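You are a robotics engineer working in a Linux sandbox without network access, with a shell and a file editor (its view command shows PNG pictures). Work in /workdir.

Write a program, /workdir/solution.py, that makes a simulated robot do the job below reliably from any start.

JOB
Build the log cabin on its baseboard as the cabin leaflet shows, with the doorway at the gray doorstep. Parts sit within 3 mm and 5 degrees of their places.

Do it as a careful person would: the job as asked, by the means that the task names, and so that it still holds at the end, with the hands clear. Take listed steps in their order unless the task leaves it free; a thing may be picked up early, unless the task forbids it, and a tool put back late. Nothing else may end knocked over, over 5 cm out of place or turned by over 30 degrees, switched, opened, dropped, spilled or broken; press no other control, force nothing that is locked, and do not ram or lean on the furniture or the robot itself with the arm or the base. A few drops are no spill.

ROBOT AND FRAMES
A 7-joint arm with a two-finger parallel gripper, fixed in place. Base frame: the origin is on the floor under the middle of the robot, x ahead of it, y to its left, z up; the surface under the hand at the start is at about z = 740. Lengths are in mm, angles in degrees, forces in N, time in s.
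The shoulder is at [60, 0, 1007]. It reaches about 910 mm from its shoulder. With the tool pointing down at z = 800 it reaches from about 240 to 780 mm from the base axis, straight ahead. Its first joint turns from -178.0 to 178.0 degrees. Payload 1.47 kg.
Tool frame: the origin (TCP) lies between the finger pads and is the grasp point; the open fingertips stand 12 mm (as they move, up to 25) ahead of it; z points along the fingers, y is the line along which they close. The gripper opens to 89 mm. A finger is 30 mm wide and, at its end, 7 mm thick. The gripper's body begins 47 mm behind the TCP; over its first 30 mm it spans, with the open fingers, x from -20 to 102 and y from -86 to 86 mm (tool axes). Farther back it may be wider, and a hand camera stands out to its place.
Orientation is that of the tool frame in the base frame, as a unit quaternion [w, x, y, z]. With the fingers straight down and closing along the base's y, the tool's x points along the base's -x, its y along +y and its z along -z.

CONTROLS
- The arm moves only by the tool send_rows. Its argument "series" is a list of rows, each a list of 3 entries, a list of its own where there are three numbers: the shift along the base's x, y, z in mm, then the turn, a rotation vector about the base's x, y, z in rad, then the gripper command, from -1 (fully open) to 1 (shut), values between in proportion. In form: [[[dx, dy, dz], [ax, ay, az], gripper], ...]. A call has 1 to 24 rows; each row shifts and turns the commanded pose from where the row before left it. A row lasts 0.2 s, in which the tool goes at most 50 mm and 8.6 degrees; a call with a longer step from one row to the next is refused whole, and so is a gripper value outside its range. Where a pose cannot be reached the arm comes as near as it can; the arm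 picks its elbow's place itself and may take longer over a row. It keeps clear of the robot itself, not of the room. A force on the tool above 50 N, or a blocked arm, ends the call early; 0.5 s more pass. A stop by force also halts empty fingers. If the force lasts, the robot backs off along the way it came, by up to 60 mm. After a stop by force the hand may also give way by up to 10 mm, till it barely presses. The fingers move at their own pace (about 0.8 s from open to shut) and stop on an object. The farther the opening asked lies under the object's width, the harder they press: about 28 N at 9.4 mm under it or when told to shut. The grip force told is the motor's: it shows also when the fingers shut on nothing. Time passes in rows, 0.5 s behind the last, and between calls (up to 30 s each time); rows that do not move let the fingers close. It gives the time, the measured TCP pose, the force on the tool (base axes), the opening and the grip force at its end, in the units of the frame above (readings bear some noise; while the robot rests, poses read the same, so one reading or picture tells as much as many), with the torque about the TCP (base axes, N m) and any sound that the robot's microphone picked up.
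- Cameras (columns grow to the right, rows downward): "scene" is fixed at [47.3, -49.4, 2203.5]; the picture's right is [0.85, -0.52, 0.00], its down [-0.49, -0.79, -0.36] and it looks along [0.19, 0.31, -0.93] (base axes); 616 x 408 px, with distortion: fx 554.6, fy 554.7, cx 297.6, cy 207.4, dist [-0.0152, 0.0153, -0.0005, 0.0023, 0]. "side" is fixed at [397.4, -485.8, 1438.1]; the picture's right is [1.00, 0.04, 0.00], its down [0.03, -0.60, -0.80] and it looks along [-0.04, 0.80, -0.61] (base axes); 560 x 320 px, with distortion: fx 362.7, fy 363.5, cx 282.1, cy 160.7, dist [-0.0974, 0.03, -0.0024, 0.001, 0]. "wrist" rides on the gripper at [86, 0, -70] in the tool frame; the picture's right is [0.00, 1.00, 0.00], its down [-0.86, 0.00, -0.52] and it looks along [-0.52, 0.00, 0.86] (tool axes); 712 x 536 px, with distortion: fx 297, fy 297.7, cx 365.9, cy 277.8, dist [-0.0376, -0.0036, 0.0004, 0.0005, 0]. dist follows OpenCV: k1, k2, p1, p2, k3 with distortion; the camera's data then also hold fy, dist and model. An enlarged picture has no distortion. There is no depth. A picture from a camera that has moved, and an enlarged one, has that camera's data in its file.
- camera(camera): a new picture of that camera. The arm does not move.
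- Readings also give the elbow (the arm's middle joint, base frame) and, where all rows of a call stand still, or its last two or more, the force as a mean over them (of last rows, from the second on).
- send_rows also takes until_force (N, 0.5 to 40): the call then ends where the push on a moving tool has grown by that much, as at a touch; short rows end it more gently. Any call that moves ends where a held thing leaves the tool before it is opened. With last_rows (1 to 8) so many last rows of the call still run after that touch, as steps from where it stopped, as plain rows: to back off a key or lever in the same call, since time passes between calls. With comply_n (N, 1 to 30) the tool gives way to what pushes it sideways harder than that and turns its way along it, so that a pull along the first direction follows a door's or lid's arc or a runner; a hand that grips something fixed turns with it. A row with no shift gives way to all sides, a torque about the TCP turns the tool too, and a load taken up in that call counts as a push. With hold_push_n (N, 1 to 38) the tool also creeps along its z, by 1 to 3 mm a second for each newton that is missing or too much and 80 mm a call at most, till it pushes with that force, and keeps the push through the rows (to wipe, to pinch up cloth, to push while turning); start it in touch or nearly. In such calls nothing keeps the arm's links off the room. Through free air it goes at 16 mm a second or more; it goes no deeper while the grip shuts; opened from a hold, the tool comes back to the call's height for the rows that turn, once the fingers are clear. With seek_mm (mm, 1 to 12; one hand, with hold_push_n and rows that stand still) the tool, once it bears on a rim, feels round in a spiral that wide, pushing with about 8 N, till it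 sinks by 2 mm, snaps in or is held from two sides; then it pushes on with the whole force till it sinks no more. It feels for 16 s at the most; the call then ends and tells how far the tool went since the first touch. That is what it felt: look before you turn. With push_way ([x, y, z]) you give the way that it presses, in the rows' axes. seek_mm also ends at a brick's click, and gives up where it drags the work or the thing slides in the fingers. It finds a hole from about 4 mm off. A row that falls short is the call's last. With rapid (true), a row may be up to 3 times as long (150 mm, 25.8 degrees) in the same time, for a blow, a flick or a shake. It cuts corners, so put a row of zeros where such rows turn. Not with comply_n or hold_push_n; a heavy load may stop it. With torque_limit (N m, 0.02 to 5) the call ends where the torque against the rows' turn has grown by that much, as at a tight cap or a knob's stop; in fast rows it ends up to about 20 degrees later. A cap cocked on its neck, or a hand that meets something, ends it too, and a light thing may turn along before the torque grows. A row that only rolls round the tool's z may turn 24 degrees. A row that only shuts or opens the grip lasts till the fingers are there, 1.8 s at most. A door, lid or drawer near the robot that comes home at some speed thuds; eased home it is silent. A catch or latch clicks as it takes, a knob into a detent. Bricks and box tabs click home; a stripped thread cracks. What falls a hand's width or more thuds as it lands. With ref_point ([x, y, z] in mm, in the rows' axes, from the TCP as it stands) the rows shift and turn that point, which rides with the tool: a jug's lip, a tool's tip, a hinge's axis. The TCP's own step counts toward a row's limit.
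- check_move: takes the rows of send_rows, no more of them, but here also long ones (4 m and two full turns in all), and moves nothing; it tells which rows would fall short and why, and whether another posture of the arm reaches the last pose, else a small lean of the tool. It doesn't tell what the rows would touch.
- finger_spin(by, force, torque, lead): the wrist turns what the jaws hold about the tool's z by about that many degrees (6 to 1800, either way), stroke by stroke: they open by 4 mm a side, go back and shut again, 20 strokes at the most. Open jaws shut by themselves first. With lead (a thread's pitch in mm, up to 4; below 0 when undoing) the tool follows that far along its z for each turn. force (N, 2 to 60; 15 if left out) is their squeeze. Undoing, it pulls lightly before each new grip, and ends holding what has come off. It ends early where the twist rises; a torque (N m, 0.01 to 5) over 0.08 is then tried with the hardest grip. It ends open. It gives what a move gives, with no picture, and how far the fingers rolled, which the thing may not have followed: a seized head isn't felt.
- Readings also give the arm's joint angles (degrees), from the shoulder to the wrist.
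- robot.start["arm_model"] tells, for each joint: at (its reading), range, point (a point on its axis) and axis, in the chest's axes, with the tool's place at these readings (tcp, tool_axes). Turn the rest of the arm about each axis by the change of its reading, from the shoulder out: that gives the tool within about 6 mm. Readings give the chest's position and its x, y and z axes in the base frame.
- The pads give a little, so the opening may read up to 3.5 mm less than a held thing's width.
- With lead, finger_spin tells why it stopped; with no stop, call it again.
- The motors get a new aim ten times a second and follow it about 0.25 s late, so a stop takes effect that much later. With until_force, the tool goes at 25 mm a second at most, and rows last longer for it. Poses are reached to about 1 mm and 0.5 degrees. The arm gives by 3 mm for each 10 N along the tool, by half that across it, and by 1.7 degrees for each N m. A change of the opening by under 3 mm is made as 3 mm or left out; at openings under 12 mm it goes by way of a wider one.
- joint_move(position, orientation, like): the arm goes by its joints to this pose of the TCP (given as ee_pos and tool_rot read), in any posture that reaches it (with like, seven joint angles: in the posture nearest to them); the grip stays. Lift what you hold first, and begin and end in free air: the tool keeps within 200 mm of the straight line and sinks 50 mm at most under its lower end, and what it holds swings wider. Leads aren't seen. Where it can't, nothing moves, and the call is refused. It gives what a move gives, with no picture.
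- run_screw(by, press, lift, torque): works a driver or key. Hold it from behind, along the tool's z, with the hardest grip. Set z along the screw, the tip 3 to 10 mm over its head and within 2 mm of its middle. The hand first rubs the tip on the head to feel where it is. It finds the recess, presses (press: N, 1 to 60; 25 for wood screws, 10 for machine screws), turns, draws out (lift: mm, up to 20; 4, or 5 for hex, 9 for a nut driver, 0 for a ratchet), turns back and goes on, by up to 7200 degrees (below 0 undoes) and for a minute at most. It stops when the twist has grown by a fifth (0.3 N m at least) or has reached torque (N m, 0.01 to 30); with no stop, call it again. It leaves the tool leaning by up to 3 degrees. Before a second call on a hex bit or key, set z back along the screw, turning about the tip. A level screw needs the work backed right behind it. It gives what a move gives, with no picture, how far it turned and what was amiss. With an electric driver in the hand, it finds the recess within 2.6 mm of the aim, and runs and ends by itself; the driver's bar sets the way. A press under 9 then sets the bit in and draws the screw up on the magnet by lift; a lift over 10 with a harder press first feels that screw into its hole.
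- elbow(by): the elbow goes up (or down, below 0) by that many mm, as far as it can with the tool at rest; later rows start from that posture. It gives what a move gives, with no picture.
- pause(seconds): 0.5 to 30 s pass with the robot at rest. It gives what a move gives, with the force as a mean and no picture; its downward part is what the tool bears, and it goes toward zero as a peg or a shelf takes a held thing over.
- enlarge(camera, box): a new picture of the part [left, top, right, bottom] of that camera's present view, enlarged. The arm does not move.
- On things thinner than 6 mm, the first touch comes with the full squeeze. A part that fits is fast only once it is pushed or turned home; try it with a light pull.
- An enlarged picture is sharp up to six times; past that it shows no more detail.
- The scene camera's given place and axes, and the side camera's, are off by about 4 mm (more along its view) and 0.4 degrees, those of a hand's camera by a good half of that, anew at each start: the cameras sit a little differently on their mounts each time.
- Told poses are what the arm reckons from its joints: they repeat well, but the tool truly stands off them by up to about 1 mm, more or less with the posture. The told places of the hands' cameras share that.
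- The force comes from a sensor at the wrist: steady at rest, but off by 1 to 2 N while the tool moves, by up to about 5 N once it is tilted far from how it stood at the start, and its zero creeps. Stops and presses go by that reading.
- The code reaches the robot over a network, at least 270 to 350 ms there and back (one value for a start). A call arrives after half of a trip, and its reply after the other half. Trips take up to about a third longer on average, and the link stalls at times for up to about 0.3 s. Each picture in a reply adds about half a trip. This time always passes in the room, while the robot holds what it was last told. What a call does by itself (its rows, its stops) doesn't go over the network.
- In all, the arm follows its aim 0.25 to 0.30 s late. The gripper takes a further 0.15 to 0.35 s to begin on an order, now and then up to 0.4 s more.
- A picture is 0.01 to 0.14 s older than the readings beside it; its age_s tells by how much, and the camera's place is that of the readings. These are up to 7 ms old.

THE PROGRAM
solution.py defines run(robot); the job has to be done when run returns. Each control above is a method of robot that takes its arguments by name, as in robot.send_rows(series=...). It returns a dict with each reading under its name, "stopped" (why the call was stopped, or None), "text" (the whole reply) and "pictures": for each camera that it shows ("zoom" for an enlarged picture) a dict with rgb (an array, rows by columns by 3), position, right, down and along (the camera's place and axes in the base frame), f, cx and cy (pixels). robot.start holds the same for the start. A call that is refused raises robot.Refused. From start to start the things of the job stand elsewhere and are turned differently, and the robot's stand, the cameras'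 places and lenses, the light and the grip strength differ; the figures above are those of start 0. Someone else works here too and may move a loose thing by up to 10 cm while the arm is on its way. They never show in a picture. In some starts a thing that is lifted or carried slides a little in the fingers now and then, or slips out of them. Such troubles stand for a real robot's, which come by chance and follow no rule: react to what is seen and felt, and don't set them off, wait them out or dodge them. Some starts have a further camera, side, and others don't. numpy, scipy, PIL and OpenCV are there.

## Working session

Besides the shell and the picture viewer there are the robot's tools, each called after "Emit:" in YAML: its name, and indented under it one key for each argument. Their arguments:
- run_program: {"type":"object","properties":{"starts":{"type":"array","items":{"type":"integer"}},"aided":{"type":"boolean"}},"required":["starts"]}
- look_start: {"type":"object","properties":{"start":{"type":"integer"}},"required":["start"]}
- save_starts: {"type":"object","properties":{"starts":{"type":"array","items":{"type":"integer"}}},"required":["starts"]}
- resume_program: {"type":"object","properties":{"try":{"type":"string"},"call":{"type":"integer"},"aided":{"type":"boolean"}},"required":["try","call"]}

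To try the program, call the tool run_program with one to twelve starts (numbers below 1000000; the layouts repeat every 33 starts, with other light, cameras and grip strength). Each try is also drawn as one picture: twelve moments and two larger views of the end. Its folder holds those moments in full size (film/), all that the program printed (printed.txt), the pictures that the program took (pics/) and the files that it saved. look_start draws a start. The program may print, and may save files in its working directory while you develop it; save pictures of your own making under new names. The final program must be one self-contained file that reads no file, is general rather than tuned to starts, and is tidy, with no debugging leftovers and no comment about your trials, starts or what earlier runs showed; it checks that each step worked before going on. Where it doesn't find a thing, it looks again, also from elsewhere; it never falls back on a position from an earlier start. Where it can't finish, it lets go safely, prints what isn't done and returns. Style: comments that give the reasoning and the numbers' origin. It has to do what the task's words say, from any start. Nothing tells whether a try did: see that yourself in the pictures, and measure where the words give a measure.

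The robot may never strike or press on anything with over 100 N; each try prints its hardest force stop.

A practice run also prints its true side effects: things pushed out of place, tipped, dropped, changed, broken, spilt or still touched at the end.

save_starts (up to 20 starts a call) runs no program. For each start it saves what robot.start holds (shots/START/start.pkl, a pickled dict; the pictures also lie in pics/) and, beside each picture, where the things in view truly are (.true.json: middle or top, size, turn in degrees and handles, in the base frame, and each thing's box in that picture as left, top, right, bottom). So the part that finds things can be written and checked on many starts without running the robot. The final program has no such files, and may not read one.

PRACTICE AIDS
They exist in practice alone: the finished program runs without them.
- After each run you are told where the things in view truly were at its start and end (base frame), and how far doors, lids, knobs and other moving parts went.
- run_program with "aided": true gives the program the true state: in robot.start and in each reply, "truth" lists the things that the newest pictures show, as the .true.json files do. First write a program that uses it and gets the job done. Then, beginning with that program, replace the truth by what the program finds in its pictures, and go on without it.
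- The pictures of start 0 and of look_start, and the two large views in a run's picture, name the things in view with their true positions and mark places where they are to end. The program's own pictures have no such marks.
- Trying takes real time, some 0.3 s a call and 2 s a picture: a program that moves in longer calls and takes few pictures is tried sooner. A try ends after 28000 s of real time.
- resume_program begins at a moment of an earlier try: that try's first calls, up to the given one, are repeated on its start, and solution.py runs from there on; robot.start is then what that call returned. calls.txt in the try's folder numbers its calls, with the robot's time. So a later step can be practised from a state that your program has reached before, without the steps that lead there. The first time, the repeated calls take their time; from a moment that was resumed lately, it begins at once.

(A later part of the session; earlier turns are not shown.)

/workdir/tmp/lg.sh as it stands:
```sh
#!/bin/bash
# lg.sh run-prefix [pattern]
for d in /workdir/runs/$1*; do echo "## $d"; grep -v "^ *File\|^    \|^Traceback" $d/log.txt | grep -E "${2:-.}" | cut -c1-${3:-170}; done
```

Emit:
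run_program:
  starts: [28,25,0,2,9,11,13,22]

```text
start 28: the program ran to its end; ended at 1582 s after 892 calls; force stops 0; side effects: none; picture: runs/027_start28/film.png
truly, at the start (base frame, mm): cabin baseboard middle [254.0, 441.0, 755.0], turned -48.0 degrees; end wall log middle [-151.0, 683.0, 756.0], turned 136.0 degrees; end wall log middle [9.0, 507.0, 759.0], turned -45.0 degrees; doorway log middle [165.0, 573.0, 759.0], turned -143.0 degrees; doorway log middle [233.0, 680.0, 759.0], turned -30.0 degrees; long wall log middle [25.0, 682.0, 759.0], turned -45.0 degrees; end wall log middle [-62.0, 642.0, 759.0], turned -45.0 degrees; end wall log middle [41.0, 539.0, 759.0], turned -45.0 degrees; doorway log middle [500.0, 33.0, 757.0], turned -82.0 degrees; doorway log middle [608.0, 128.0, 747.0], turned -130.0 degrees; long wall log middle [57.0, 714.0, 759.0], turned -45.0 degrees; end wall log middle [-30.0, 674.0, 759.0], turned -45.0 degrees; end wall log middle [73.0, 571.0, 759.0], turned -45.0 degrees; long wall log middle [88.0, 746.0, 759.0], turned -45.0 degrees; long wall log middle [120.0, 778.0, 759.0], turned -45.0 degrees; cabin gable middle [509.0, 331.0, 775.0], turned -44.0 degrees
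truly, at the end (base frame, mm): cabin baseboard middle [203.0, 359.0, 755.0], turned -52.0 degrees; end wall log middle [257.0, 304.0, 809.0], turned -142.0 degrees; end wall log middle [163.0, 425.0, 771.0], turned -142.0 degrees; doorway log middle [215.0, 296.0, 780.0], turned 127.0 degrees; doorway log middle [145.0, 387.0, 800.0], turned -52.0 degrees; long wall log middle [240.0, 387.0, 780.0], turned -52.0 degrees; end wall log middle [257.0, 304.0, 790.0], turned -142.0 degrees; end wall log middle [256.0, 305.0, 771.0], turned -142.0 degrees; doorway log middle [145.0, 386.0, 780.0], turned -52.0 degrees; doorway log middle [216.0, 296.0, 800.0], turned 128.0 degrees; long wall log middle [240.0, 388.0, 800.0], turned 128.0 degrees; end wall log middle [164.0, 425.0, 809.0], turned -142.0 degrees; end wall log middle [164.0, 425.0, 790.0], turned -142.0 degrees; long wall log middle [240.0, 388.0, 819.0], turned 128.0 degrees; long wall log middle [180.0, 342.0, 819.0], turned 128.0 degrees; cabin gable middle [164.0, 425.0, 845.0], turned 38.0 degrees
at the left end log of course 1: the fingers didn't meet the baseboard
at the left end log of course 1: the baseboard isn't where it was seen
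at the left end log of course 1: the baseboard isn't where it was seen
at the right end log of course 5: the end log has slid in the fingers

start 25: the program ran to its end; ended at 2956 s after 1713 calls; force stops 0; side effects: none; picture: runs/027_start25/film.png
truly, at the start (base frame, mm): cabin baseboard middle [408.0, 432.0, 755.0], turned -46.0 degrees; end wall log middle [12.0, 555.0, 759.0], turned -44.0 degrees; end wall log middle [94.0, 446.0, 759.0], turned 175.0 degrees; doorway log middle [272.0, 559.0, 759.0], turned -47.0 degrees; doorway log middle [317.0, 610.0, 759.0], turned 46.0 degrees; long wall log middle [129.0, 630.0, 759.0], turned -44.0 degrees; end wall log middle [43.0, 587.0, 759.0], turned -44.0 degrees; end wall log middle [149.0, 487.0, 759.0], turned -44.0 degrees; doorway log middle [566.0, -25.0, 758.0], turned -119.0 degrees; doorway log middle [628.0, 50.0, 759.0], turned 28.0 degrees; long wall log middle [152.0, 674.0, 759.0], turned -43.0 degrees; end wall log middle [74.0, 620.0, 759.0], turned -44.0 degrees; end wall log middle [180.0, 519.0, 759.0], turned -44.0 degrees; long wall log middle [191.0, 695.0, 759.0], turned -44.0 degrees; long wall log middle [222.0, 728.0, 759.0], turned -44.0 degrees; cabin gable middle [668.0, 304.0, 775.0], turned 123.0 degrees
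truly, at the end (base frame, mm): cabin baseboard middle [408.0, 431.0, 755.0], turned -46.0 degrees; end wall log middle [466.0, 383.0, 790.0], turned -136.0 degrees; end wall log middle [361.0, 492.0, 771.0], turned 44.0 degrees; doorway log middle [347.0, 453.0, 800.0], turned -45.0 degrees; doorway log middle [427.0, 369.0, 800.0], turned 134.0 degrees; long wall log middle [441.0, 464.0, 780.0], turned 134.0 degrees; end wall log middle [361.0, 493.0, 810.0], turned -136.0 degrees; end wall log middle [467.0, 383.0, 771.0], turned -136.0 degrees; doorway log middle [347.0, 453.0, 780.0], turned -45.0 degrees; doorway log middle [426.0, 369.0, 780.0], turned 134.0 degrees; long wall log middle [441.0, 464.0, 800.0], turned 134.0 degrees; end wall log middle [466.0, 382.0, 810.0], turned -136.0 degrees; end wall log middle [361.0, 493.0, 790.0], turned -136.0 degrees; long wall log middle [441.0, 463.0, 819.0], turned 134.0 degrees; long wall log middle [387.0, 411.0, 819.0], turned 134.0 degrees; cabin gable middle [361.0, 493.0, 845.0], turned 44.0 degrees
at the left end log of course 5: the end log isn't where it was seen
at the left end log of course 5: the end log isn't where it was seen
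at the left gable of course 7: the gable has slid in the fingers
at the left gable of course 7: the gable has slid in the fingers
Not finished: the right gable of course 7 couldn't be set in.

start 0: the program ran to its end; ended at 1226 s after 687 calls; force stops 0; side effects: none; picture: runs/027_start0/film.png
truly, at the start (base frame, mm): cabin baseboard middle [309.0, 384.0, 755.0], turned -64.0 degrees; end wall log middle [-76.0, 570.0, 759.0], turned -72.0 degrees; end wall log middle [45.0, 472.0, 759.0], turned -45.0 degrees; doorway log middle [189.0, 540.0, 759.0], turned 102.0 degrees; doorway log middle [247.0, 622.0, 759.0], turned 45.0 degrees; long wall log middle [11.0, 704.0, 759.0], turned -42.0 degrees; end wall log middle [-27.0, 607.0, 759.0], turned -45.0 degrees; end wall log middle [76.0, 503.0, 759.0], turned -45.0 degrees; doorway log middle [580.0, 30.0, 759.0], turned 86.0 degrees; doorway log middle [672.0, 129.0, 759.0], turned 95.0 degrees; long wall log middle [92.0, 679.0, 759.0], turned -45.0 degrees; end wall log middle [5.0, 639.0, 759.0], turned -45.0 degrees; end wall log middle [108.0, 535.0, 759.0], turned -45.0 degrees; long wall log middle [70.0, 750.0, 759.0], turned -42.0 degrees; long wall log middle [156.0, 742.0, 759.0], turned -45.0 degrees; cabin gable middle [568.0, 265.0, 775.0], turned -48.0 degrees
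truly, at the end (base frame, mm): cabin baseboard middle [309.0, 384.0, 755.0], turned -64.0 degrees; end wall log middle [350.0, 320.0, 790.0], turned -154.0 degrees; end wall log middle [283.0, 456.0, 771.0], turned -154.0 degrees; doorway log middle [307.0, 320.0, 780.0], turned 116.0 degrees; doorway log middle [308.0, 320.0, 800.0], turned 116.0 degrees; long wall log middle [350.0, 405.0, 800.0], turned -64.0 degrees; end wall log middle [283.0, 456.0, 809.0], turned -154.0 degrees; end wall log middle [349.0, 319.0, 771.0], turned -154.0 degrees; doorway log middle [257.0, 422.0, 780.0], turned -63.0 degrees; doorway log middle [257.0, 423.0, 800.0], turned -64.0 degrees; long wall log middle [350.0, 404.0, 780.0], turned -64.0 degrees; end wall log middle [350.0, 320.0, 809.0], turned -154.0 degrees; end wall log middle [283.0, 456.0, 790.0], turned -154.0 degrees; long wall log middle [283.0, 371.0, 819.0], turned 116.0 degrees; long wall log middle [351.0, 404.0, 819.0], turned 116.0 degrees; cabin gable middle [283.0, 456.0, 845.0], turned 26.0 degrees

start 2: the program ran to its end; ended at 1299 s after 747 calls; force stops 0; side effects: none; picture: runs/027_start2/film.png
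truly, at the start (base frame, mm): cabin baseboard middle [449.0, 179.0, 755.0], turned -95.0 degrees; end wall log middle [315.0, 542.0, 759.0], turned -89.0 degrees; end wall log middle [317.0, 396.0, 759.0], turned -89.0 degrees; doorway log middle [468.0, 362.0, 759.0], turned 1.0 degrees; doorway log middle [568.0, 363.0, 759.0], turned 1.0 degrees; long wall log middle [451.0, 511.0, 759.0], turned -89.0 degrees; end wall log middle [360.0, 543.0, 759.0], turned -89.0 degrees; end wall log middle [362.0, 397.0, 759.0], turned -89.0 degrees; doorway log middle [364.0, -301.0, 753.0], turned -131.0 degrees; doorway log middle [408.0, -255.0, 759.0], turned -96.0 degrees; long wall log middle [496.0, 512.0, 759.0], turned -89.0 degrees; end wall log middle [414.0, 620.0, 758.0], turned -81.0 degrees; end wall log middle [407.0, 398.0, 759.0], turned -89.0 degrees; long wall log middle [535.0, 536.0, 759.0], turned -90.0 degrees; long wall log middle [586.0, 513.0, 759.0], turned -89.0 degrees; cabin gable middle [537.0, -177.0, 775.0], turned 94.0 degrees
truly, at the end (base frame, mm): cabin baseboard middle [449.0, 179.0, 755.0], turned -95.0 degrees; end wall log middle [451.0, 103.0, 790.0], turned 175.0 degrees; end wall log middle [464.0, 254.0, 771.0], turned 176.0 degrees; doorway log middle [415.0, 125.0, 780.0], turned 84.0 degrees; doorway log middle [424.0, 239.0, 800.0], turned -94.0 degrees; long wall log middle [495.0, 175.0, 780.0], turned -95.0 degrees; end wall log middle [463.0, 254.0, 809.0], turned 175.0 degrees; end wall log middle [451.0, 103.0, 771.0], turned 175.0 degrees; doorway log middle [414.0, 124.0, 800.0], turned 84.0 degrees; doorway log middle [425.0, 239.0, 780.0], turned -95.0 degrees; long wall log middle [495.0, 175.0, 800.0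], turned -95.0 degrees; end wall log middle [450.0, 103.0, 809.0], turned 175.0 degrees; end wall log middle [464.0, 254.0, 790.0], turned 176.0 degrees; long wall log middle [494.0, 176.0, 819.0], turned 85.0 degrees; long wall log middle [419.0, 182.0, 819.0], turned -95.0 degrees; cabin gable middle [463.0, 254.0, 845.0], turned 175.0 degrees

start 9: the program ran to its end; ended at 1462 s after 807 calls; force stops 0; side effects: none; picture: runs/027_start9/film.png
truly, at the start (base frame, mm): cabin baseboard middle [506.0, 106.0, 755.0], turned -94.0 degrees; end wall log middle [293.0, 548.0, 759.0], turned -131.0 degrees; end wall log middle [315.0, 352.0, 759.0], turned -90.0 degrees; doorway log middle [507.0, 296.0, 759.0], turned 91.0 degrees; doorway log middle [561.0, 261.0, 747.0], turned 167.0 degrees; long wall log middle [450.0, 465.0, 759.0], turned -90.0 degrees; end wall log middle [360.0, 498.0, 759.0], turned -90.0 degrees; end wall log middle [360.0, 352.0, 759.0], turned -90.0 degrees; doorway log middle [301.0, -335.0, 759.0], turned 60.0 degrees; doorway log middle [390.0, -338.0, 759.0], turned -161.0 degrees; long wall log middle [495.0, 465.0, 759.0], turned -90.0 degrees; end wall log middle [405.0, 498.0, 759.0], turned -90.0 degrees; end wall log middle [405.0, 352.0, 759.0], turned -90.0 degrees; long wall log middle [540.0, 465.0, 759.0], turned -90.0 degrees; long wall log middle [585.0, 465.0, 759.0], turned -90.0 degrees; cabin gable middle [530.0, -140.0, 775.0], turned -87.0 degrees
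truly, at the end (base frame, mm): cabin baseboard middle [506.0, 106.0, 755.0], turned -94.0 degrees; end wall log middle [518.0, 182.0, 809.0], turned 177.0 degrees; end wall log middle [519.0, 182.0, 771.0], turned 177.0 degrees; doorway log middle [480.0, 166.0, 800.0], turned -93.0 degrees; doorway log middle [471.0, 52.0, 800.0], turned 86.0 degrees; long wall log middle [551.0, 104.0, 780.0], turned 86.0 degrees; end wall log middle [508.0, 31.0, 790.0], turned 176.0 degrees; end wall log middle [509.0, 31.0, 771.0], turned 177.0 degrees; doorway log middle [479.0, 165.0, 780.0], turned -93.0 degrees; doorway log middle [472.0, 51.0, 780.0], turned 86.0 degrees; long wall log middle [551.0, 105.0, 800.0], turned 86.0 degrees; end wall log middle [508.0, 31.0, 809.0], turned 177.0 degrees; end wall log middle [518.0, 182.0, 790.0], turned 177.0 degrees; long wall log middle [551.0, 104.0, 819.0], turned 87.0 degrees; long wall log middle [475.0, 108.0, 819.0], turned 87.0 degrees; cabin gable middle [518.0, 181.0, 845.0], turned 177.0 degrees
at the left gable of course 7: the left gable of course 7 doesn't go in

start 11: the program ran to its end; ended at 1570 s after 918 calls; force stops 0; side effects: none; picture: runs/027_start11/film.png
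truly, at the start (base frame, mm): cabin baseboard middle [444.0, 115.0, 755.0], turned -87.0 degrees; end wall log middle [253.0, 485.0, 759.0], turned 83.0 degrees; end wall log middle [265.0, 352.0, 759.0], turned -90.0 degrees; doorway log middle [467.0, 263.0, 750.0], turned -2.0 degrees; doorway log middle [515.0, 315.0, 759.0], turned 0.0 degrees; long wall log middle [400.0, 465.0, 759.0], turned -90.0 degrees; end wall log middle [310.0, 498.0, 759.0], turned -90.0 degrees; end wall log middle [310.0, 352.0, 759.0], turned -90.0 degrees; doorway log middle [220.0, -342.0, 747.0], turned 118.0 degrees; doorway log middle [364.0, -334.0, 750.0], turned 2.0 degrees; long wall log middle [445.0, 465.0, 759.0], turned -90.0 degrees; end wall log middle [355.0, 498.0, 759.0], turned -90.0 degrees; end wall log middle [355.0, 352.0, 759.0], turned -90.0 degrees; long wall log middle [490.0, 465.0, 759.0], turned -90.0 degrees; long wall log middle [553.0, 536.0, 759.0], turned -69.0 degrees; cabin gable middle [491.0, -129.0, 775.0], turned -90.0 degrees
truly, at the end (base frame, mm): cabin baseboard middle [444.0, 115.0, 755.0], turned -87.0 degrees; end wall log middle [456.0, 40.0, 790.0], turned 3.0 degrees; end wall log middle [448.0, 192.0, 771.0], turned -177.0 degrees; doorway log middle [417.0, 57.0, 780.0], turned 94.0 degrees; doorway log middle [411.0, 172.0, 800.0], turned -87.0 degrees; long wall log middle [490.0, 118.0, 780.0], turned 93.0 degrees; end wall log middle [448.0, 193.0, 809.0], turned -177.0 degrees; end wall log middle [455.0, 40.0, 771.0], turned -177.0 degrees; doorway log middle [417.0, 57.0, 800.0], turned 93.0 degrees; doorway log middle [411.0, 171.0, 780.0], turned -87.0 degrees; long wall log middle [490.0, 119.0, 800.0], turned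 93.0 degrees; end wall log middle [456.0, 41.0, 809.0], turned -177.0 degrees; end wall log middle [449.0, 192.0, 790.0], turned -177.0 degrees; long wall log middle [490.0, 118.0, 819.0], turned 93.0 degrees; long wall log middle [414.0, 114.0, 819.0], turned 93.0 degrees; cabin gable middle [449.0, 193.0, 845.0], turned -177.0 degrees
at the left doorway log of course 2: stopped in row 17: the held thing left the tool; the commanded pose is now the measured one
at the right doorway log of course 4: stopped in row 9: the force on the tool changed by as much as was asked; the commanded pose now lies on the row's line, as far along as the tool got
at the left gable of course 7: the gable has slid in the fingers

start 13: the program ran to its end; ended at 1395 s after 772 calls; force stops 0; side effects: none; picture: runs/027_start13/film.png
truly, at the start (base frame, mm): cabin baseboard middle [337.0, 376.0, 755.0], turned -41.0 degrees; end wall log middle [-48.0, 498.0, 747.0], turned -48.0 degrees; end wall log middle [80.0, 436.0, 759.0], turned -45.0 degrees; doorway log middle [212.0, 516.0, 759.0], turned 45.0 degrees; doorway log middle [283.0, 587.0, 759.0], turned 45.0 degrees; long wall log middle [95.0, 612.0, 759.0], turned -45.0 degrees; end wall log middle [8.0, 571.0, 759.0], turned -45.0 degrees; end wall log middle [101.0, 484.0, 759.0], turned 144.0 degrees; doorway log middle [568.0, -67.0, 747.0], turned 6.0 degrees; doorway log middle [633.0, 74.0, 759.0], turned 45.0 degrees; long wall log middle [127.0, 643.0, 759.0], turned -45.0 degrees; end wall log middle [40.0, 603.0, 759.0], turned -45.0 degrees; end wall log middle [144.0, 500.0, 759.0], turned -45.0 degrees; long wall log middle [159.0, 675.0, 759.0], turned -45.0 degrees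; long wall log middle [191.0, 707.0, 759.0], turned -45.0 degrees; cabin gable middle [610.0, 268.0, 775.0], turned 146.0 degrees
truly, at the end (base frame, mm): cabin baseboard middle [337.0, 376.0, 755.0], turned -41.0 degrees; end wall log middle [401.0, 334.0, 809.0], turned -130.0 degrees; end wall log middle [285.0, 432.0, 771.0], turned -131.0 degrees; doorway log middle [274.0, 391.0, 780.0], turned -41.0 degrees; doorway log middle [274.0, 392.0, 800.0], turned -41.0 degrees; long wall log middle [367.0, 412.0, 780.0], turned 139.0 degrees; end wall log middle [400.0, 334.0, 790.0], turned -130.0 degrees; end wall log middle [400.0, 333.0, 771.0], turned 49.0 degrees; doorway log middle [362.0, 317.0, 800.0], turned 139.0 degrees; doorway log middle [361.0, 317.0, 780.0], turned 140.0 degrees; long wall log middle [367.0, 412.0, 800.0], turned 140.0 degrees; end wall log middle [285.0, 433.0, 809.0], turned -130.0 degrees; end wall log middle [284.0, 433.0, 790.0], turned -130.0 degrees; long wall log middle [368.0, 412.0, 819.0], turned 139.0 degrees; long wall log middle [319.0, 354.0, 819.0], turned 139.0 degrees; cabin gable middle [285.0, 433.0, 845.0], turned -131.0 degrees

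start 22: the program ran to its end; ended at 2150 s after 1236 calls; force stops 0; side effects: none; picture: runs/027_start22/film.png
truly, at the start (base frame, mm): cabin baseboard middle [424.0, -43.0, 755.0], turned -95.0 degrees; end wall log middle [255.0, 419.0, 759.0], turned -118.0 degrees; end wall log middle [241.0, 207.0, 759.0], turned 115.0 degrees; doorway log middle [410.0, 163.0, 759.0], turned 0.0 degrees; doorway log middle [512.0, 133.0, 759.0], turned 18.0 degrees; long wall log middle [396.0, 314.0, 759.0], turned -90.0 degrees; end wall log middle [306.0, 347.0, 759.0], turned -90.0 degrees; end wall log middle [305.0, 201.0, 759.0], turned -90.0 degrees; doorway log middle [308.0, -503.0, 747.0], turned 172.0 degrees; doorway log middle [416.0, -497.0, 755.0], turned 29.0 degrees; long wall log middle [441.0, 313.0, 759.0], turned -90.0 degrees; end wall log middle [351.0, 347.0, 759.0], turned -90.0 degrees; end wall log middle [350.0, 201.0, 759.0], turned -90.0 degrees; long wall log middle [486.0, 313.0, 759.0], turned -90.0 degrees; long wall log middle [531.0, 312.0, 759.0], turned -90.0 degrees; cabin gable middle [480.0, -288.0, 775.0], turned -89.0 degrees
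truly, at the end (base frame, mm): cabin baseboard middle [424.0, -43.0, 755.0], turned -95.0 degrees; end wall log middle [426.0, -119.0, 809.0], turned 176.0 degrees; end wall log middle [439.0, 32.0, 771.0], turned -5.0 degrees; doorway log middle [399.0, 17.0, 780.0], turned -94.0 degrees; doorway log middle [390.0, -97.0, 780.0], turned 84.0 degrees; long wall log middle [470.0, -46.0, 780.0], turned 85.0 degrees; end wall log middle [426.0, -119.0, 790.0], turned 175.0 degrees; end wall log middle [426.0, -118.0, 771.0], turned 175.0 degrees; doorway log middle [390.0, -97.0, 800.0], turned 85.0 degrees; doorway log middle [399.0, 18.0, 800.0], turned -94.0 degrees; long wall log middle [470.0, -46.0, 800.0], turned 85.0 degrees; end wall log middle [438.0, 33.0, 809.0], turned 175.0 degrees; end wall log middle [438.0, 33.0, 790.0], turned 175.0 degrees; long wall log middle [394.0, -40.0, 819.0], turned -95.0 degrees; long wall log middle [469.0, -46.0, 819.0], turned 85.0 degrees; cabin gable middle [438.0, 33.0, 845.0], turned -5.0 degrees
at the back long log of course 2: stopped in row 5: the force on the tool changed by as much as was asked; the commanded pose now lies on the row's line, as far along as the tool got
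at the back long log of course 2: the long log isn't where it was seen
at the left doorway log of course 2: stopped in row 4: the held thing left the tool; the commanded pose is now the measured one
at the left end log of course 3: the end log isn't where it was seen
at the left doorway log of course 4: stopped in row 8: the held thing left the tool; the commanded pose is now the measured one
at the left doorway log of course 4: the doorway log slipped out
at the right end log of course 5: the end log isn't where it was seen
at the right end log of course 5: the end log has slid in the fingers
at the back long log of course 6: stopped in row 4: the held thing left the tool; the commanded pose is now the measured one
at the back long log of course 6: stopped in row 1: the held thing left the tool; the commanded pose is now the measured one
at the lower front roof slat: stopped in row 5: the held thing left the tool; the commanded pose is now the measured one
```

```bash
cd /workdir; tmp/lg.sh 027 "==.*slat|SLIP|stock|shove|short|END" 130
```

```text
## /workdir/runs/027_start0
592 == lower back roof slat off 0.30 [ 0.7  0.4 -0.4  0.8  0.1 -0.2] m 0.77 t 1054
624 == lower front roof slat off 0.18 [ 0.5 -0.1 -0.2  0.9 -0.2  0. ] m 0.78 t 1111
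656 == upper back roof slat off 0.25 [ 0.   0.7 -0.1  0.9  0.1 -0.1] m 0.68 t 1169
687 == upper front roof slat off 0.27 [ 0.6  0.6  0.1  1.1 -0.2  0. ] m 0.64 t 1225
END
## /workdir/runs/027_start11
   SLIP at [ 375.1 -110.1  848.3] t 414.6 since grip 8.0 opening 0.0
261  stock: missing {'door': 1} surplus {}
314  stock done: missing {} surplus {} ['door [ 383.1 -156.4  774.1] yaw -70.7 pitch 0.0 roll -0.1 m 0.77']
822 == lower back roof slat off 0.27 [ 0.5  0.5  0.5  0.8 -0.1 -0.1] m 0.79 t 1396
856 == lower front roof slat off 0.38 [ 1.1  0.3 -0.2  0.9  0.  -0.2] m 0.78 t 1458
887 == upper back roof slat off 0.55 [ 1.4  0.7  0.4  0.8 -0.2 -0.1] m 0.74 t 1512
918 == upper front roof slat off 0.28 [ 0.4  0.7  0.1  0.9 -0.  -0.2] m 0.71 t 1569
END
## /workdir/runs/027_start13
679 == lower back roof slat off 0.24 [ 0.5 -0.1  0.5  0.7  0.1  0. ] m 0.79 t 1220
710 == lower front roof slat off 0.39 [-0.6  0.2 -1.   0.9 -0.   0.1] m 0.76 t 1279
739 == upper back roof slat off 0.22 [-0.   0.4  0.5  0.7  0.1  0.1] m 0.70 t 1332
772 == upper front roof slat off 0.29 [ 0.1  0.9  0.1 -0.3  0.   0.1] m 0.74 t 1394
END
## /workdir/runs/027_start2
656 == lower back roof slat off 0.28 [-0.5  0.7 -0.1  0.8 -0.   0.1] m 0.77 t 1132
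686 == lower front roof slat off 0.33 [-0.9  0.1  0.3  1.   0.1  0. ] m 0.77 t 1186
717 == upper back roof slat off 0.40 [ 0.6  1.1 -0.1  0.9 -0.1  0.2] m 0.70 t 1243
747 == upper front roof slat off 0.39 [-0.9  0.4  0.5  0.3  0.2  0. ] m 0.65 t 1298
END
## /workdir/runs/027_start22
   SLIP at [421.4 162.5 826.7] t 365.1 since grip 3.2 opening 0.0
204  stock: missing {'door': 1} surplus {}
262  stock done: missing {} surplus {'end': 1} ['end [532.9 273.8 782.9] yaw -91.8 pitch -22.8 roll 1.9 m 0.71', 'long [535.1 336.
   SLIP at [ 367.8 -193.9  863.1] t 863.1 since grip 5.9 opening 0.0
486  stock: missing {'door': 1} surplus {}
536  stock done: missing {} surplus {} ['door [ 402.1 -290.4  771.7] yaw -126.6 pitch -0.4 roll 90.1 m 0.57']
   SLIP at [426.1 420.2 786.1] t 991.3 since grip 19.0 opening 0.0
564  stock: missing {'door': 1} surplus {}
603  stock done: missing {} surplus {} []
   SLIP at [485.9 319.6 827.7] t 1439.1 since grip 3.8 opening 0.0
815  stock: missing {'long': 1} surplus {}
   SLIP at [480.5 323.3 834.5] t 1441.4 since grip 6.1 opening 0.0
817  stock: missing {'long': 1} surplus {}
854  stock done: missing {} surplus {} []
1045 == lower back roof slat off 0.15 [ 0.3  0.2 -0.1  0.8 -0.   0.1] m 0.76 t 1837
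   SLIP at [ 314.5 -318.8  833.3] t 1871.7 since grip 3.5 opening 0.0
1067  stock: missing {'slat': 1} surplus {}
1127  stock done: missing {} surplus {} []
1166 == lower front roof slat off 0.35 [-0.9 -0.2 -0.5  0.7  0.2  0. ] m 0.77 t 2030
1205 == upper back roof slat off 0.27 [ 0.1  0.8  0.3  0.2 -0.2  0.2] m 0.66 t 2094
1236 == upper front roof slat off 0.37 [-0.5  0.7  0.8 -0.3  0.3 -0.1] m 0.71 t 2150
END
## /workdir/runs/027_start25
410  stock: missing {'end': 1} surplus {}
448  stock done: missing {} surplus {} ['gable [811.5 223.1 762.7] yaw 130.4 pitch -0.5 roll 54.4 m 0.74']
622  shove [222.3 376.5 777.3] [202.8 395.1 769.3]
748  shove [220.8 376.9 777.3] [201.3 395.6 769.3]
782  shove [220.7 377.1 777.3] [201.2 395.8 769.3]
814  shove [219.4 377.8 777.2] [199.9 396.5 769.2]
844  shove [218.3 378.7 777.2] [198.9 397.5 769.2]
877  shove [217.3 379.3 777.2] [197.9 398.1 769.2]
908  shove [215.5 380.1 777.2] [196.2 399.  769.2]
942  shove [214.2 380.8 777.2] [195.  399.8 769.2]
975  shove [212.9 381.9 777.1] [193.8 400.9 769.1]
1008  shove [211.7 382.1 777.1] [192.6 401.2 769.1]
1041  shove [211.3 382.4 777.1] [192.2 401.5 769.1]
1074  shove [210.9 382.7 777.1] [191.9 401.8 769.1]
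1107  shove [209.8 383.5 777.1] [190.8 402.7 769.1]
1140  shove [208.7 383.9 777. ] [189.7 403.1 769. ]
1173  shove [208.5 384.2 777. ] [189.5 403.4 769. ]
1205  shove [206.9 384.9 777. ] [188.  404.2 769. ]
1236  shove [205.8 385.8 777. ] [187.  405.1 769. ]
1270  shove [204.6 386.3 777. ] [185.9 405.8 769. ]
1306  shove [203.9 386.9 777. ] [185.2 406.3 769. ]
1339  shove [202.9 387.4 776.9] [184.2 406.9 768.9]
1372  shove [202.  387.7 776.9] [183.3 407.3 768.9]
1408  shove [201.  388.3 776.9] [182.4 407.9 768.9]
1441  shove [200.2 389.  776.9] [181.7 408.7 768.9]
1473  shove [199.3 389.7 776.9] [180.8 409.5 768.9]
1507  shove [198.3 390.1 776.8] [179.9 409.8 768.8]
1540  shove [198.  390.5 776.8] [179.6 410.2 768.8]
1573  shove [197.  390.8 776.8] [178.7 410.6 768.8]
1609  shove [196.6 391.3 776.8] [178.3 411.2 768.8]
1645  shove [196.2 391.5 776.8] [177.9 411.4 768.8]
1678  shove [195.7 391.7 776.8] [177.4 411.6 768.8]
1713  shove [194.3 392.6 776.7] [176.1 412.6 768.7]
END
## /workdir/runs/027_start28
117  stock: missing {} surplus {}
153  stock done: missing {} surplus {} ['gable [668.1 299.1 764.2] yaw -45.6 pitch 0.2 roll -49.1 m 0.70']
656  shove [597.5 354.4 768.3] [611.6 340.2 768.3]
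687  shove [568.7  33.4 777.9] [549.5  52.5 769.9]
787 == lower back roof slat off 0.75 [-2.2 -0.3 -0.   0.6 -0.  -0.3] m 0.74 t 1385
795  shove [321.1 294.8 869.1] [316.  301.3 869.1]
802 == lower back roof slat off 0.56 [-1.7 -0.1 -0.1  0.6 -0.1 -0.2] m 0.75 t 1415
832 == lower front roof slat off 0.49 [-1.  -0.1 -1.   0.8 -0.2 -0.1] m 0.77 t 1471
862 == upper back roof slat off 0.43 [-1.3  0.2 -0.   0.6 -0.2 -0.1] m 0.73 t 1527
892 == upper front roof slat off 0.47 [-1.3  0.6 -0.1 -0.3  0.  -0.2] m 0.72 t 1581
END
## /workdir/runs/027_start9
709 == lower back roof slat off 0.20 [0.3 0.2 0.3 0.9 0.1 0.3] m 0.79 t 1284
744 == lower front roof slat off 0.16 [ 0.2  0.3 -0.2  0.8  0.3  0. ] m 0.78 t 1348
776 == upper back roof slat off 0.28 [ 0.1  0.6  0.6  0.8 -0.1  0.3] m 0.75 t 1404
807 == upper front roof slat off 0.41 [-0.8  0.8  0.4 -0.5  0.2  0.1] m 0.72 t 1461
END
```

```bash
cd /workdir && wc -l dev/*.py && cat dev/mk.sh dev/res.sh tmp/lg.sh && cat dev/10_base.py dev/20_shapes.py dev/25_seats.py
```

```text
    85 dev/10_base.py
   179 dev/20_shapes.py
    49 dev/25_seats.py
   248 dev/30_vision.py
   440 dev/35_world.py
   163 dev/40_arm.py
   228 dev/50_scout.py
   208 dev/60_plan.py
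   286 dev/70_build.py
    34 dev/dbg.py
    20 dev/e1.py
    34 dev/e2.py
    34 dev/e3.py
    20 dev/e4.py
    19 dev/e5.py
    23 dev/e6.py
    55 dev/e7.py
     2 dev/load.py
    46 dev/xlib.py
   118 dev/zz_debug.py
  2291 total
#!/bin/bash
# usage: mk.sh [extra files] -> solution.py
cd /workdir && cat dev/[0-9][0-9]_*.py "$@" > solution.py
#!/bin/bash
# usage: res.sh runs/NNN_startS call [extra files] -> solution.py that resumes from the saved state
cd /workdir; f=$(printf "%s/s%04d.pkl" $1 $2); shift; shift
echo "RESUME='$(base64 -w0 $f)'" > tmp/resume.py; dev/mk.sh dev/zz_debug.py tmp/resume.py "$@"
#!/bin/bash
# lg.sh run-prefix [pattern]
for d in /workdir/runs/$1*; do echo "## $d"; grep -v "^ *File\|^    \|^Traceback" $d/log.txt | grep -E "${2:-.}" | cut -c1-${3:-170}; done
"""Builds the log cabin of the leaflet on its baseboard.

The hand's camera maps the table, and each part's pose is found by fitting a
model of its edges to pictures. A part that lies on its side is first turned
upright. Just above its seat the held part and the cabin are measured in one
picture, so that the errors of the camera's mount and of the arm cancel. Each
part is looked at again once it is let go. Lengths are in mm, angles in degrees.
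"""
import collections
import functools
import itertools
import math

import cv2
import numpy as np
from numpy.linalg import inv
from scipy.ndimage import map_coordinates
from scipy.spatial import ConvexHull
from scipy.spatial.transform import Rotation


# ---------------------------------------------------------------- geometry

UP = np.array([0.0, 0.0, 1.0])


def unit(v):
    v = np.asarray(v, float)
    return v / np.linalg.norm(v, axis=-1, keepdims=True).clip(1e-12)


def wrap(angle):
    return (angle + 180.0) % 360.0 - 180.0


def heading(v):
    return math.degrees(math.atan2(v[1], v[0]))


def level(angle):
    """The level unit vector with that heading."""
    return np.array([math.cos(math.radians(angle)), math.sin(math.radians(angle)), 0.0])


def shift(x=0.0, y=0.0, z=0.0):
    T = np.eye(4)
    T[:3, 3] = x, y, z
    return T


def turn(x=0.0, y=0.0, z=0.0):
    """The pose for a rotation vector in degrees."""
    T = np.eye(4)
    T[:3, :3] = cv2.Rodrigues(np.radians([x, y, z], dtype=float))[0]
    return T


def frame(axes, origin):
    T = shift(*origin)
    T[:3, :3] = axes
    return T


def carry(T, points):
    return np.asarray(points, float) @ T[:3, :3].T + T[:3, 3]


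def twist(T):
    """Shift and rotation vector (degrees) of a pose, as six numbers."""
    return np.r_[T[:3, 3], Rotation.from_matrix(T[:3, :3]).as_rotvec(degrees=True)]


def untwist(v):
    return shift(*v[:3]) @ turn(*v[3:])


def blend(a, b, share):
    """The pose that lies that share of the way from a to b."""
    return a @ untwist(share * twist(inv(a) @ b))


def angle_between(a, b):
    return math.degrees(math.acos(float(np.clip(unit(a) @ unit(b), -1, 1))))


# ---------------------------------------------------------------- the parts
# All sizes were measured in enlarged pictures of the parts. A part's x runs
# along it and its z points up when it stands as in the cabin.

LOG_W, LOG_H = 14.4, 19.5          # section of a log
LOG_ROUND = 3.4                    # radius of the section's corners
CHAMFER = 0.8                      # on the ends and on the notches' shoulders
NOTCH_W, NOTCH_D = 15.8, LOG_H / 4
BAY_X, BAY_Y = 76.0, 38.0          # the walls' middles on the baseboard
BASE_H = 21.2                      # the baseboard's thickness
GABLE_L, GABLE_W, GABLE_H = 134.0, 14.4, 51.2
EAVE_X, EAVE_Z = 58.3, 17.3        # the corner where a gable's slope meets its lip
SLOPE = 30.0
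GABLE_WEIGHT = 8.7                 # the middle of its outline's area, over its origin
BOARD_H = 9.0                      # the two boards on which the parts are laid out
RAIL_H = 8.0                       # the rails under the slats
SLAT_L, SLAT_W, SLAT_H = 200.0, 32.6, 6.0


class Shape:
    """A rigid thing made of convex pieces, each given as (paint, corners)."""

    def __init__(self, pieces):
        self.paints = [paint for paint, _ in pieces]
        self.corners = [np.array(c, float) for _, c in pieces]
        self.points = np.vstack(self.corners)
        self.low, self.high = self.points.min(0), self.points.max(0)
        hulls = [ConvexHull(c) for c in self.corners]
        self.planes = [np.unique(h.equations.round(5), axis=0) for h in hulls]
        # For keeping clear of it, pieces that lie in one row count as one solid.
        lanes = {}
        for paint, corners in zip(self.paints, self.corners):
            lanes.setdefault((paint, round(corners[:, 1].mean())), []).extend(corners)
        self.solids = [np.unique(ConvexHull(c).equations.round(5), axis=0) for c in lanes.values()]
        rows = [row for k, hull in enumerate(hulls) for row in self._edge_samples(k, hull)]
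        self.at, self.tangent, self.side_a, self.side_b, self.span, self.piece = (
            np.array(column) for column in zip(*rows))

    def _edge_samples(self, k, hull, step=2.5):
        for face, (corners, neighbours) in enumerate(zip(hull.simplices, hull.neighbors)):
            for opposite, other in enumerate(neighbours):
                a, b = hull.equations[face, :3], hull.equations[other, :3]
                if other < face or a @ b > 0.9999:
                    continue
                p, q = hull.points[np.delete(corners, opposite)]
                length = np.linalg.norm(q - p)
                count = max(1, round(length / step))
                for point in p + np.outer((np.arange(count) + 0.5) / count, q - p):
                    # Where two pieces of one paint join, the picture shows no edge.
                    if not any((planes[:, :3] @ point + planes[:, 3]).max() < 0.02
                               for j, planes in enumerate(self.planes)
                               if j != k and self.paints[j] == self.paints[k]):
                        yield point, (q - p) / length, a, b, length / count, k


def box(x0, x1, y0, y1, z0, z1):
    return list(itertools.product((x0, x1), (y0, y1), (z0, z1)))


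def log_section(inset=0.0):
    arc = np.radians([0, 30, 60, 90])
    return [(sy * (LOG_W / 2 - LOG_ROUND + (LOG_ROUND - inset) * math.cos(a)),
             sz * (LOG_H / 2 - LOG_ROUND + (LOG_ROUND - inset) * math.sin(a)))
            for sy in (-1, 1) for sz in (-1, 1) for a in arc]


def log_pieces(length, notches, y=0.0, sill=False):
    """A log; a sill is a log's upper half."""
    floor = 0.0 if sill else -LOG_H
    cuts = [-length / 2] + [n + s * NOTCH_W / 2 for n in notches for s in (-1, 1)] + [length / 2]
    pieces = [[(x, y + sy, max(sz, floor))
               for x, inset in ((a, CHAMFER), (a + CHAMFER, 0), (b - CHAMFER, 0), (b, CHAMFER))
               for sy, sz in log_section(inset)] for a, b in zip(cuts[::2], cuts[1::2])]
    pieces += [box(n - NOTCH_W / 2 - CHAMFER, n + NOTCH_W / 2 + CHAMFER, y - LOG_W / 2, y + LOG_W / 2,
                   max(-NOTCH_D, floor), NOTCH_D) for n in notches]
    return [("log", corners) for corners in pieces]


def gable_pieces():
    """The origin lies half a log's height over the foot, as for the logs."""
    inner, outer, end = BAY_Y - NOTCH_W / 2, BAY_Y + NOTCH_W / 2, GABLE_L / 2
    outlines = [[(-EAVE_X, NOTCH_D), (EAVE_X, NOTCH_D), (EAVE_X, EAVE_Z), (0, GABLE_H),
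                 (-EAVE_X, EAVE_Z)], [(-inner, 0), (inner, 0), (inner, NOTCH_D), (-inner, NOTCH_D)]]
    for s in (-1, 1):
        lip = [(EAVE_X, 0), (end, 0), (end, 19.4), (61.3, 22.0), (EAVE_X, EAVE_Z)]
        foot = [(outer, 0), (EAVE_X, 0), (EAVE_X, NOTCH_D), (outer, NOTCH_D)]
        outlines += [[(s * x, z) for x, z in outline] for outline in (lip, foot)]
    return [("gable", [(x, s * GABLE_W / 2, z - LOG_H / 2) for x, z in outline for s in (-1, 1)])
            for outline in outlines]


SHAPES = {
    "long": Shape(log_pieces(190.0, (-BAY_X, BAY_X))),
    "end": Shape(log_pieces(114.0, (-BAY_Y, BAY_Y))),
    "door": Shape(log_pieces(75.0, (18.5,))),        # its notch is at the +x end
    "gable": Shape(gable_pieces()),
    "slat": Shape([("slat", box(-SLAT_L / 2, SLAT_L / 2, -SLAT_W / 2, SLAT_W / 2,
                                -SLAT_H / 2, SLAT_H / 2))]),
    "board": Shape([("board", box(-145, 145, -159.5, 159.5, 0, BOARD_H))]),
    # The baseboard's origin lies between its two sills; the doorstep is toward -y.
    "base": Shape([("base", box(-121.8, 121.8, -91.8, 75.6, -BASE_H, -1.5)
                    + box(-118.8, 118.8, -88.8, 72.6, -BASE_H, 0)),
                   ("step", box(-21.2, 21.2, -71.2, -48.8, 0, 5.7))]
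                  + log_pieces(190.0, (-BAY_X, BAY_X), -BAY_Y, sill=True)
                  + log_pieces(190.0, (-BAY_X, BAY_X), BAY_Y, sill=True)),
}
NAMES = {"long": "long log", "end": "end log", "door": "doorway log", "gable": "gable",
         "slat": "roof slat"}


class Body:
    """A thing of some kind and its pose in the base frame."""

    def __init__(self, kind, T, shape=None):
        self.kind, self.shape, self.T = kind, shape or SHAPES[kind], T
        self.aloft = False         # in the hand it casts no shadow on its own outline
        self.match = 0.0           # share of its outline that the last fit found in the pictures

    @property
    def name(self):
        return NAMES[self.kind]

    @property
    def middle(self):
        return carry(self.T, (self.shape.low + self.shape.high) / 2)

    @property
    def points(self):
        return carry(self.T, self.shape.points)

    @property
    def size(self):
        return self.shape.high - self.shape.low

    @property
    def resting(self):
        """The quarter turns about x that bring the body's z nearest to upright."""
        return max((turn(x=angle) for angle in (0, 90, 180, 270)), key=lambda Q: (self.T @ Q)[2, 2])

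    @property
    def upright(self):
        return abs(self.resting[2, 2]) > 0.5

    def near(self, other, gap):
        """A rough test: may the two be within that gap?"""
        spans = np.linalg.norm(self.size) + np.linalg.norm(other.size)
        return np.linalg.norm(self.middle - other.middle) < spans / 2 + gap

    def distance(self, points):
        """How far each point lies outside the body, at the least; below 0 inside."""
        local = carry(inv(self.T), points)
        found = np.maximum(local - self.shape.high, self.shape.low - local).max(-1)
        close = found < 25
        found[close] = np.min([(local[close] @ planes[:, :3].T + planes[:, 3]).max(-1, initial=-99)
                               for planes in self.shape.solids], axis=0)
        return found

    def hits(self, eye, targets, short=0.3):
        """For each target, the piece (or -1) that the sight line meets `short` mm before it."""
        back = inv(self.T)
        eye, targets = carry(back, eye), carry(back, targets)
        rays = targets - eye
        ends = 1 - short / np.linalg.norm(rays, axis=1)
        first, found = ends.copy(), np.full(len(targets), -1)
        with np.errstate(divide="ignore", invalid="ignore"):
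            cuts = (np.array([self.shape.low, self.shape.high])[:, None] - eye) / rays
            near = np.flatnonzero(cuts.min(0).max(1) < np.minimum(cuts.max(0).min(1), ends))
            for k, planes in enumerate(self.shape.planes if len(near) else ()):
                # The pieces are shrunk a little, or an edge would hide itself.
                gap = planes[:, :3] @ eye + planes[:, 3] + 0.08
                rate = rays[near] @ planes[:, :3].T
                cut = -gap / rate
                enter = np.where(rate < 0, cut, 0).max(1)
                leave = np.where(rate >= 0, cut, np.inf).min(1)
                met = (enter < leave) & (enter < first[near])
                first[near[met]], found[near[met]] = enter[met], k
        return found



# ---------------------------------------------------------------- the cabin

HALF_TURNS = [np.eye(4), turn(x=180), turn(z=180), turn(y=180)]
# The turns that leave a part alike.
TWINS = {"long": HALF_TURNS, "end": HALF_TURNS, "slat": HALF_TURNS,
         "door": HALF_TURNS[:2], "gable": HALF_TURNS[::2]}


class Seat:
    """A part's place in the cabin, as a pose in the baseboard's frame."""

    def __init__(self, name, kind, T):
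        self.name, self.kind, self.T = name, kind, T
        self.entries = [T]         # the poses in which the part may be let go
        if kind == "slat":
            # Square to the back slope the hand would be out of reach, and its lower finger would
            # land on the slat below. So a slat is let go less steep than the roof, 2 mm over it
            # and 2.5 mm too far up. It slides down to its stop by itself.
            edge = shift(y=SLAT_W / 2, z=-SLAT_H / 2)
            self.entries = [T @ shift(0, 2.5, 2.0) @ edge @ turn(x=-less) @ inv(edge)
                            for less in (7, 10, 13, 17, 21)]


def leaflet_seats():
    """The cabin leaflet's steps 2 to 10. Each course lies half a log over the one before."""
    seats = []
    for course in range(1, 8):
        z = course * LOG_H / 2
        sides = (("left", -1), ("right", 1))
        if course % 2:
            kind = "end" if course < 7 else "gable"
            parts = [(side, kind, shift(s * BAY_X, 0, z) @ turn(z=90)) for side, s in sides]
        else:
            parts = [("back", "long", shift(0, BAY_Y, z))]
            parts += [("front", "long", shift(0, -BAY_Y, z))] if course == 6 else [
                (side, "door", shift(s * (BAY_X - 18.5), -BAY_Y, z) @ turn(z=90 - s * 90))
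                for side, s in sides]
        seats += [Seat(f"{side} {NAMES[kind]} of course {course}", kind, T)
                  for side, kind, T in parts]
    eave = shift(0, -EAVE_X, 3 * LOG_H + EAVE_Z) @ turn(x=SLOPE)
    return seats + [Seat(f"{row} {side} roof slat", "slat",
                         turn(z=yaw) @ eave @ shift(y=(k + 0.5) * SLAT_W, z=SLAT_H / 2))
                    for k, row in enumerate(("lower", "upper"))
                    for side, yaw in (("back", 180), ("front", 0))]


SEATS = leaflet_seats()
```

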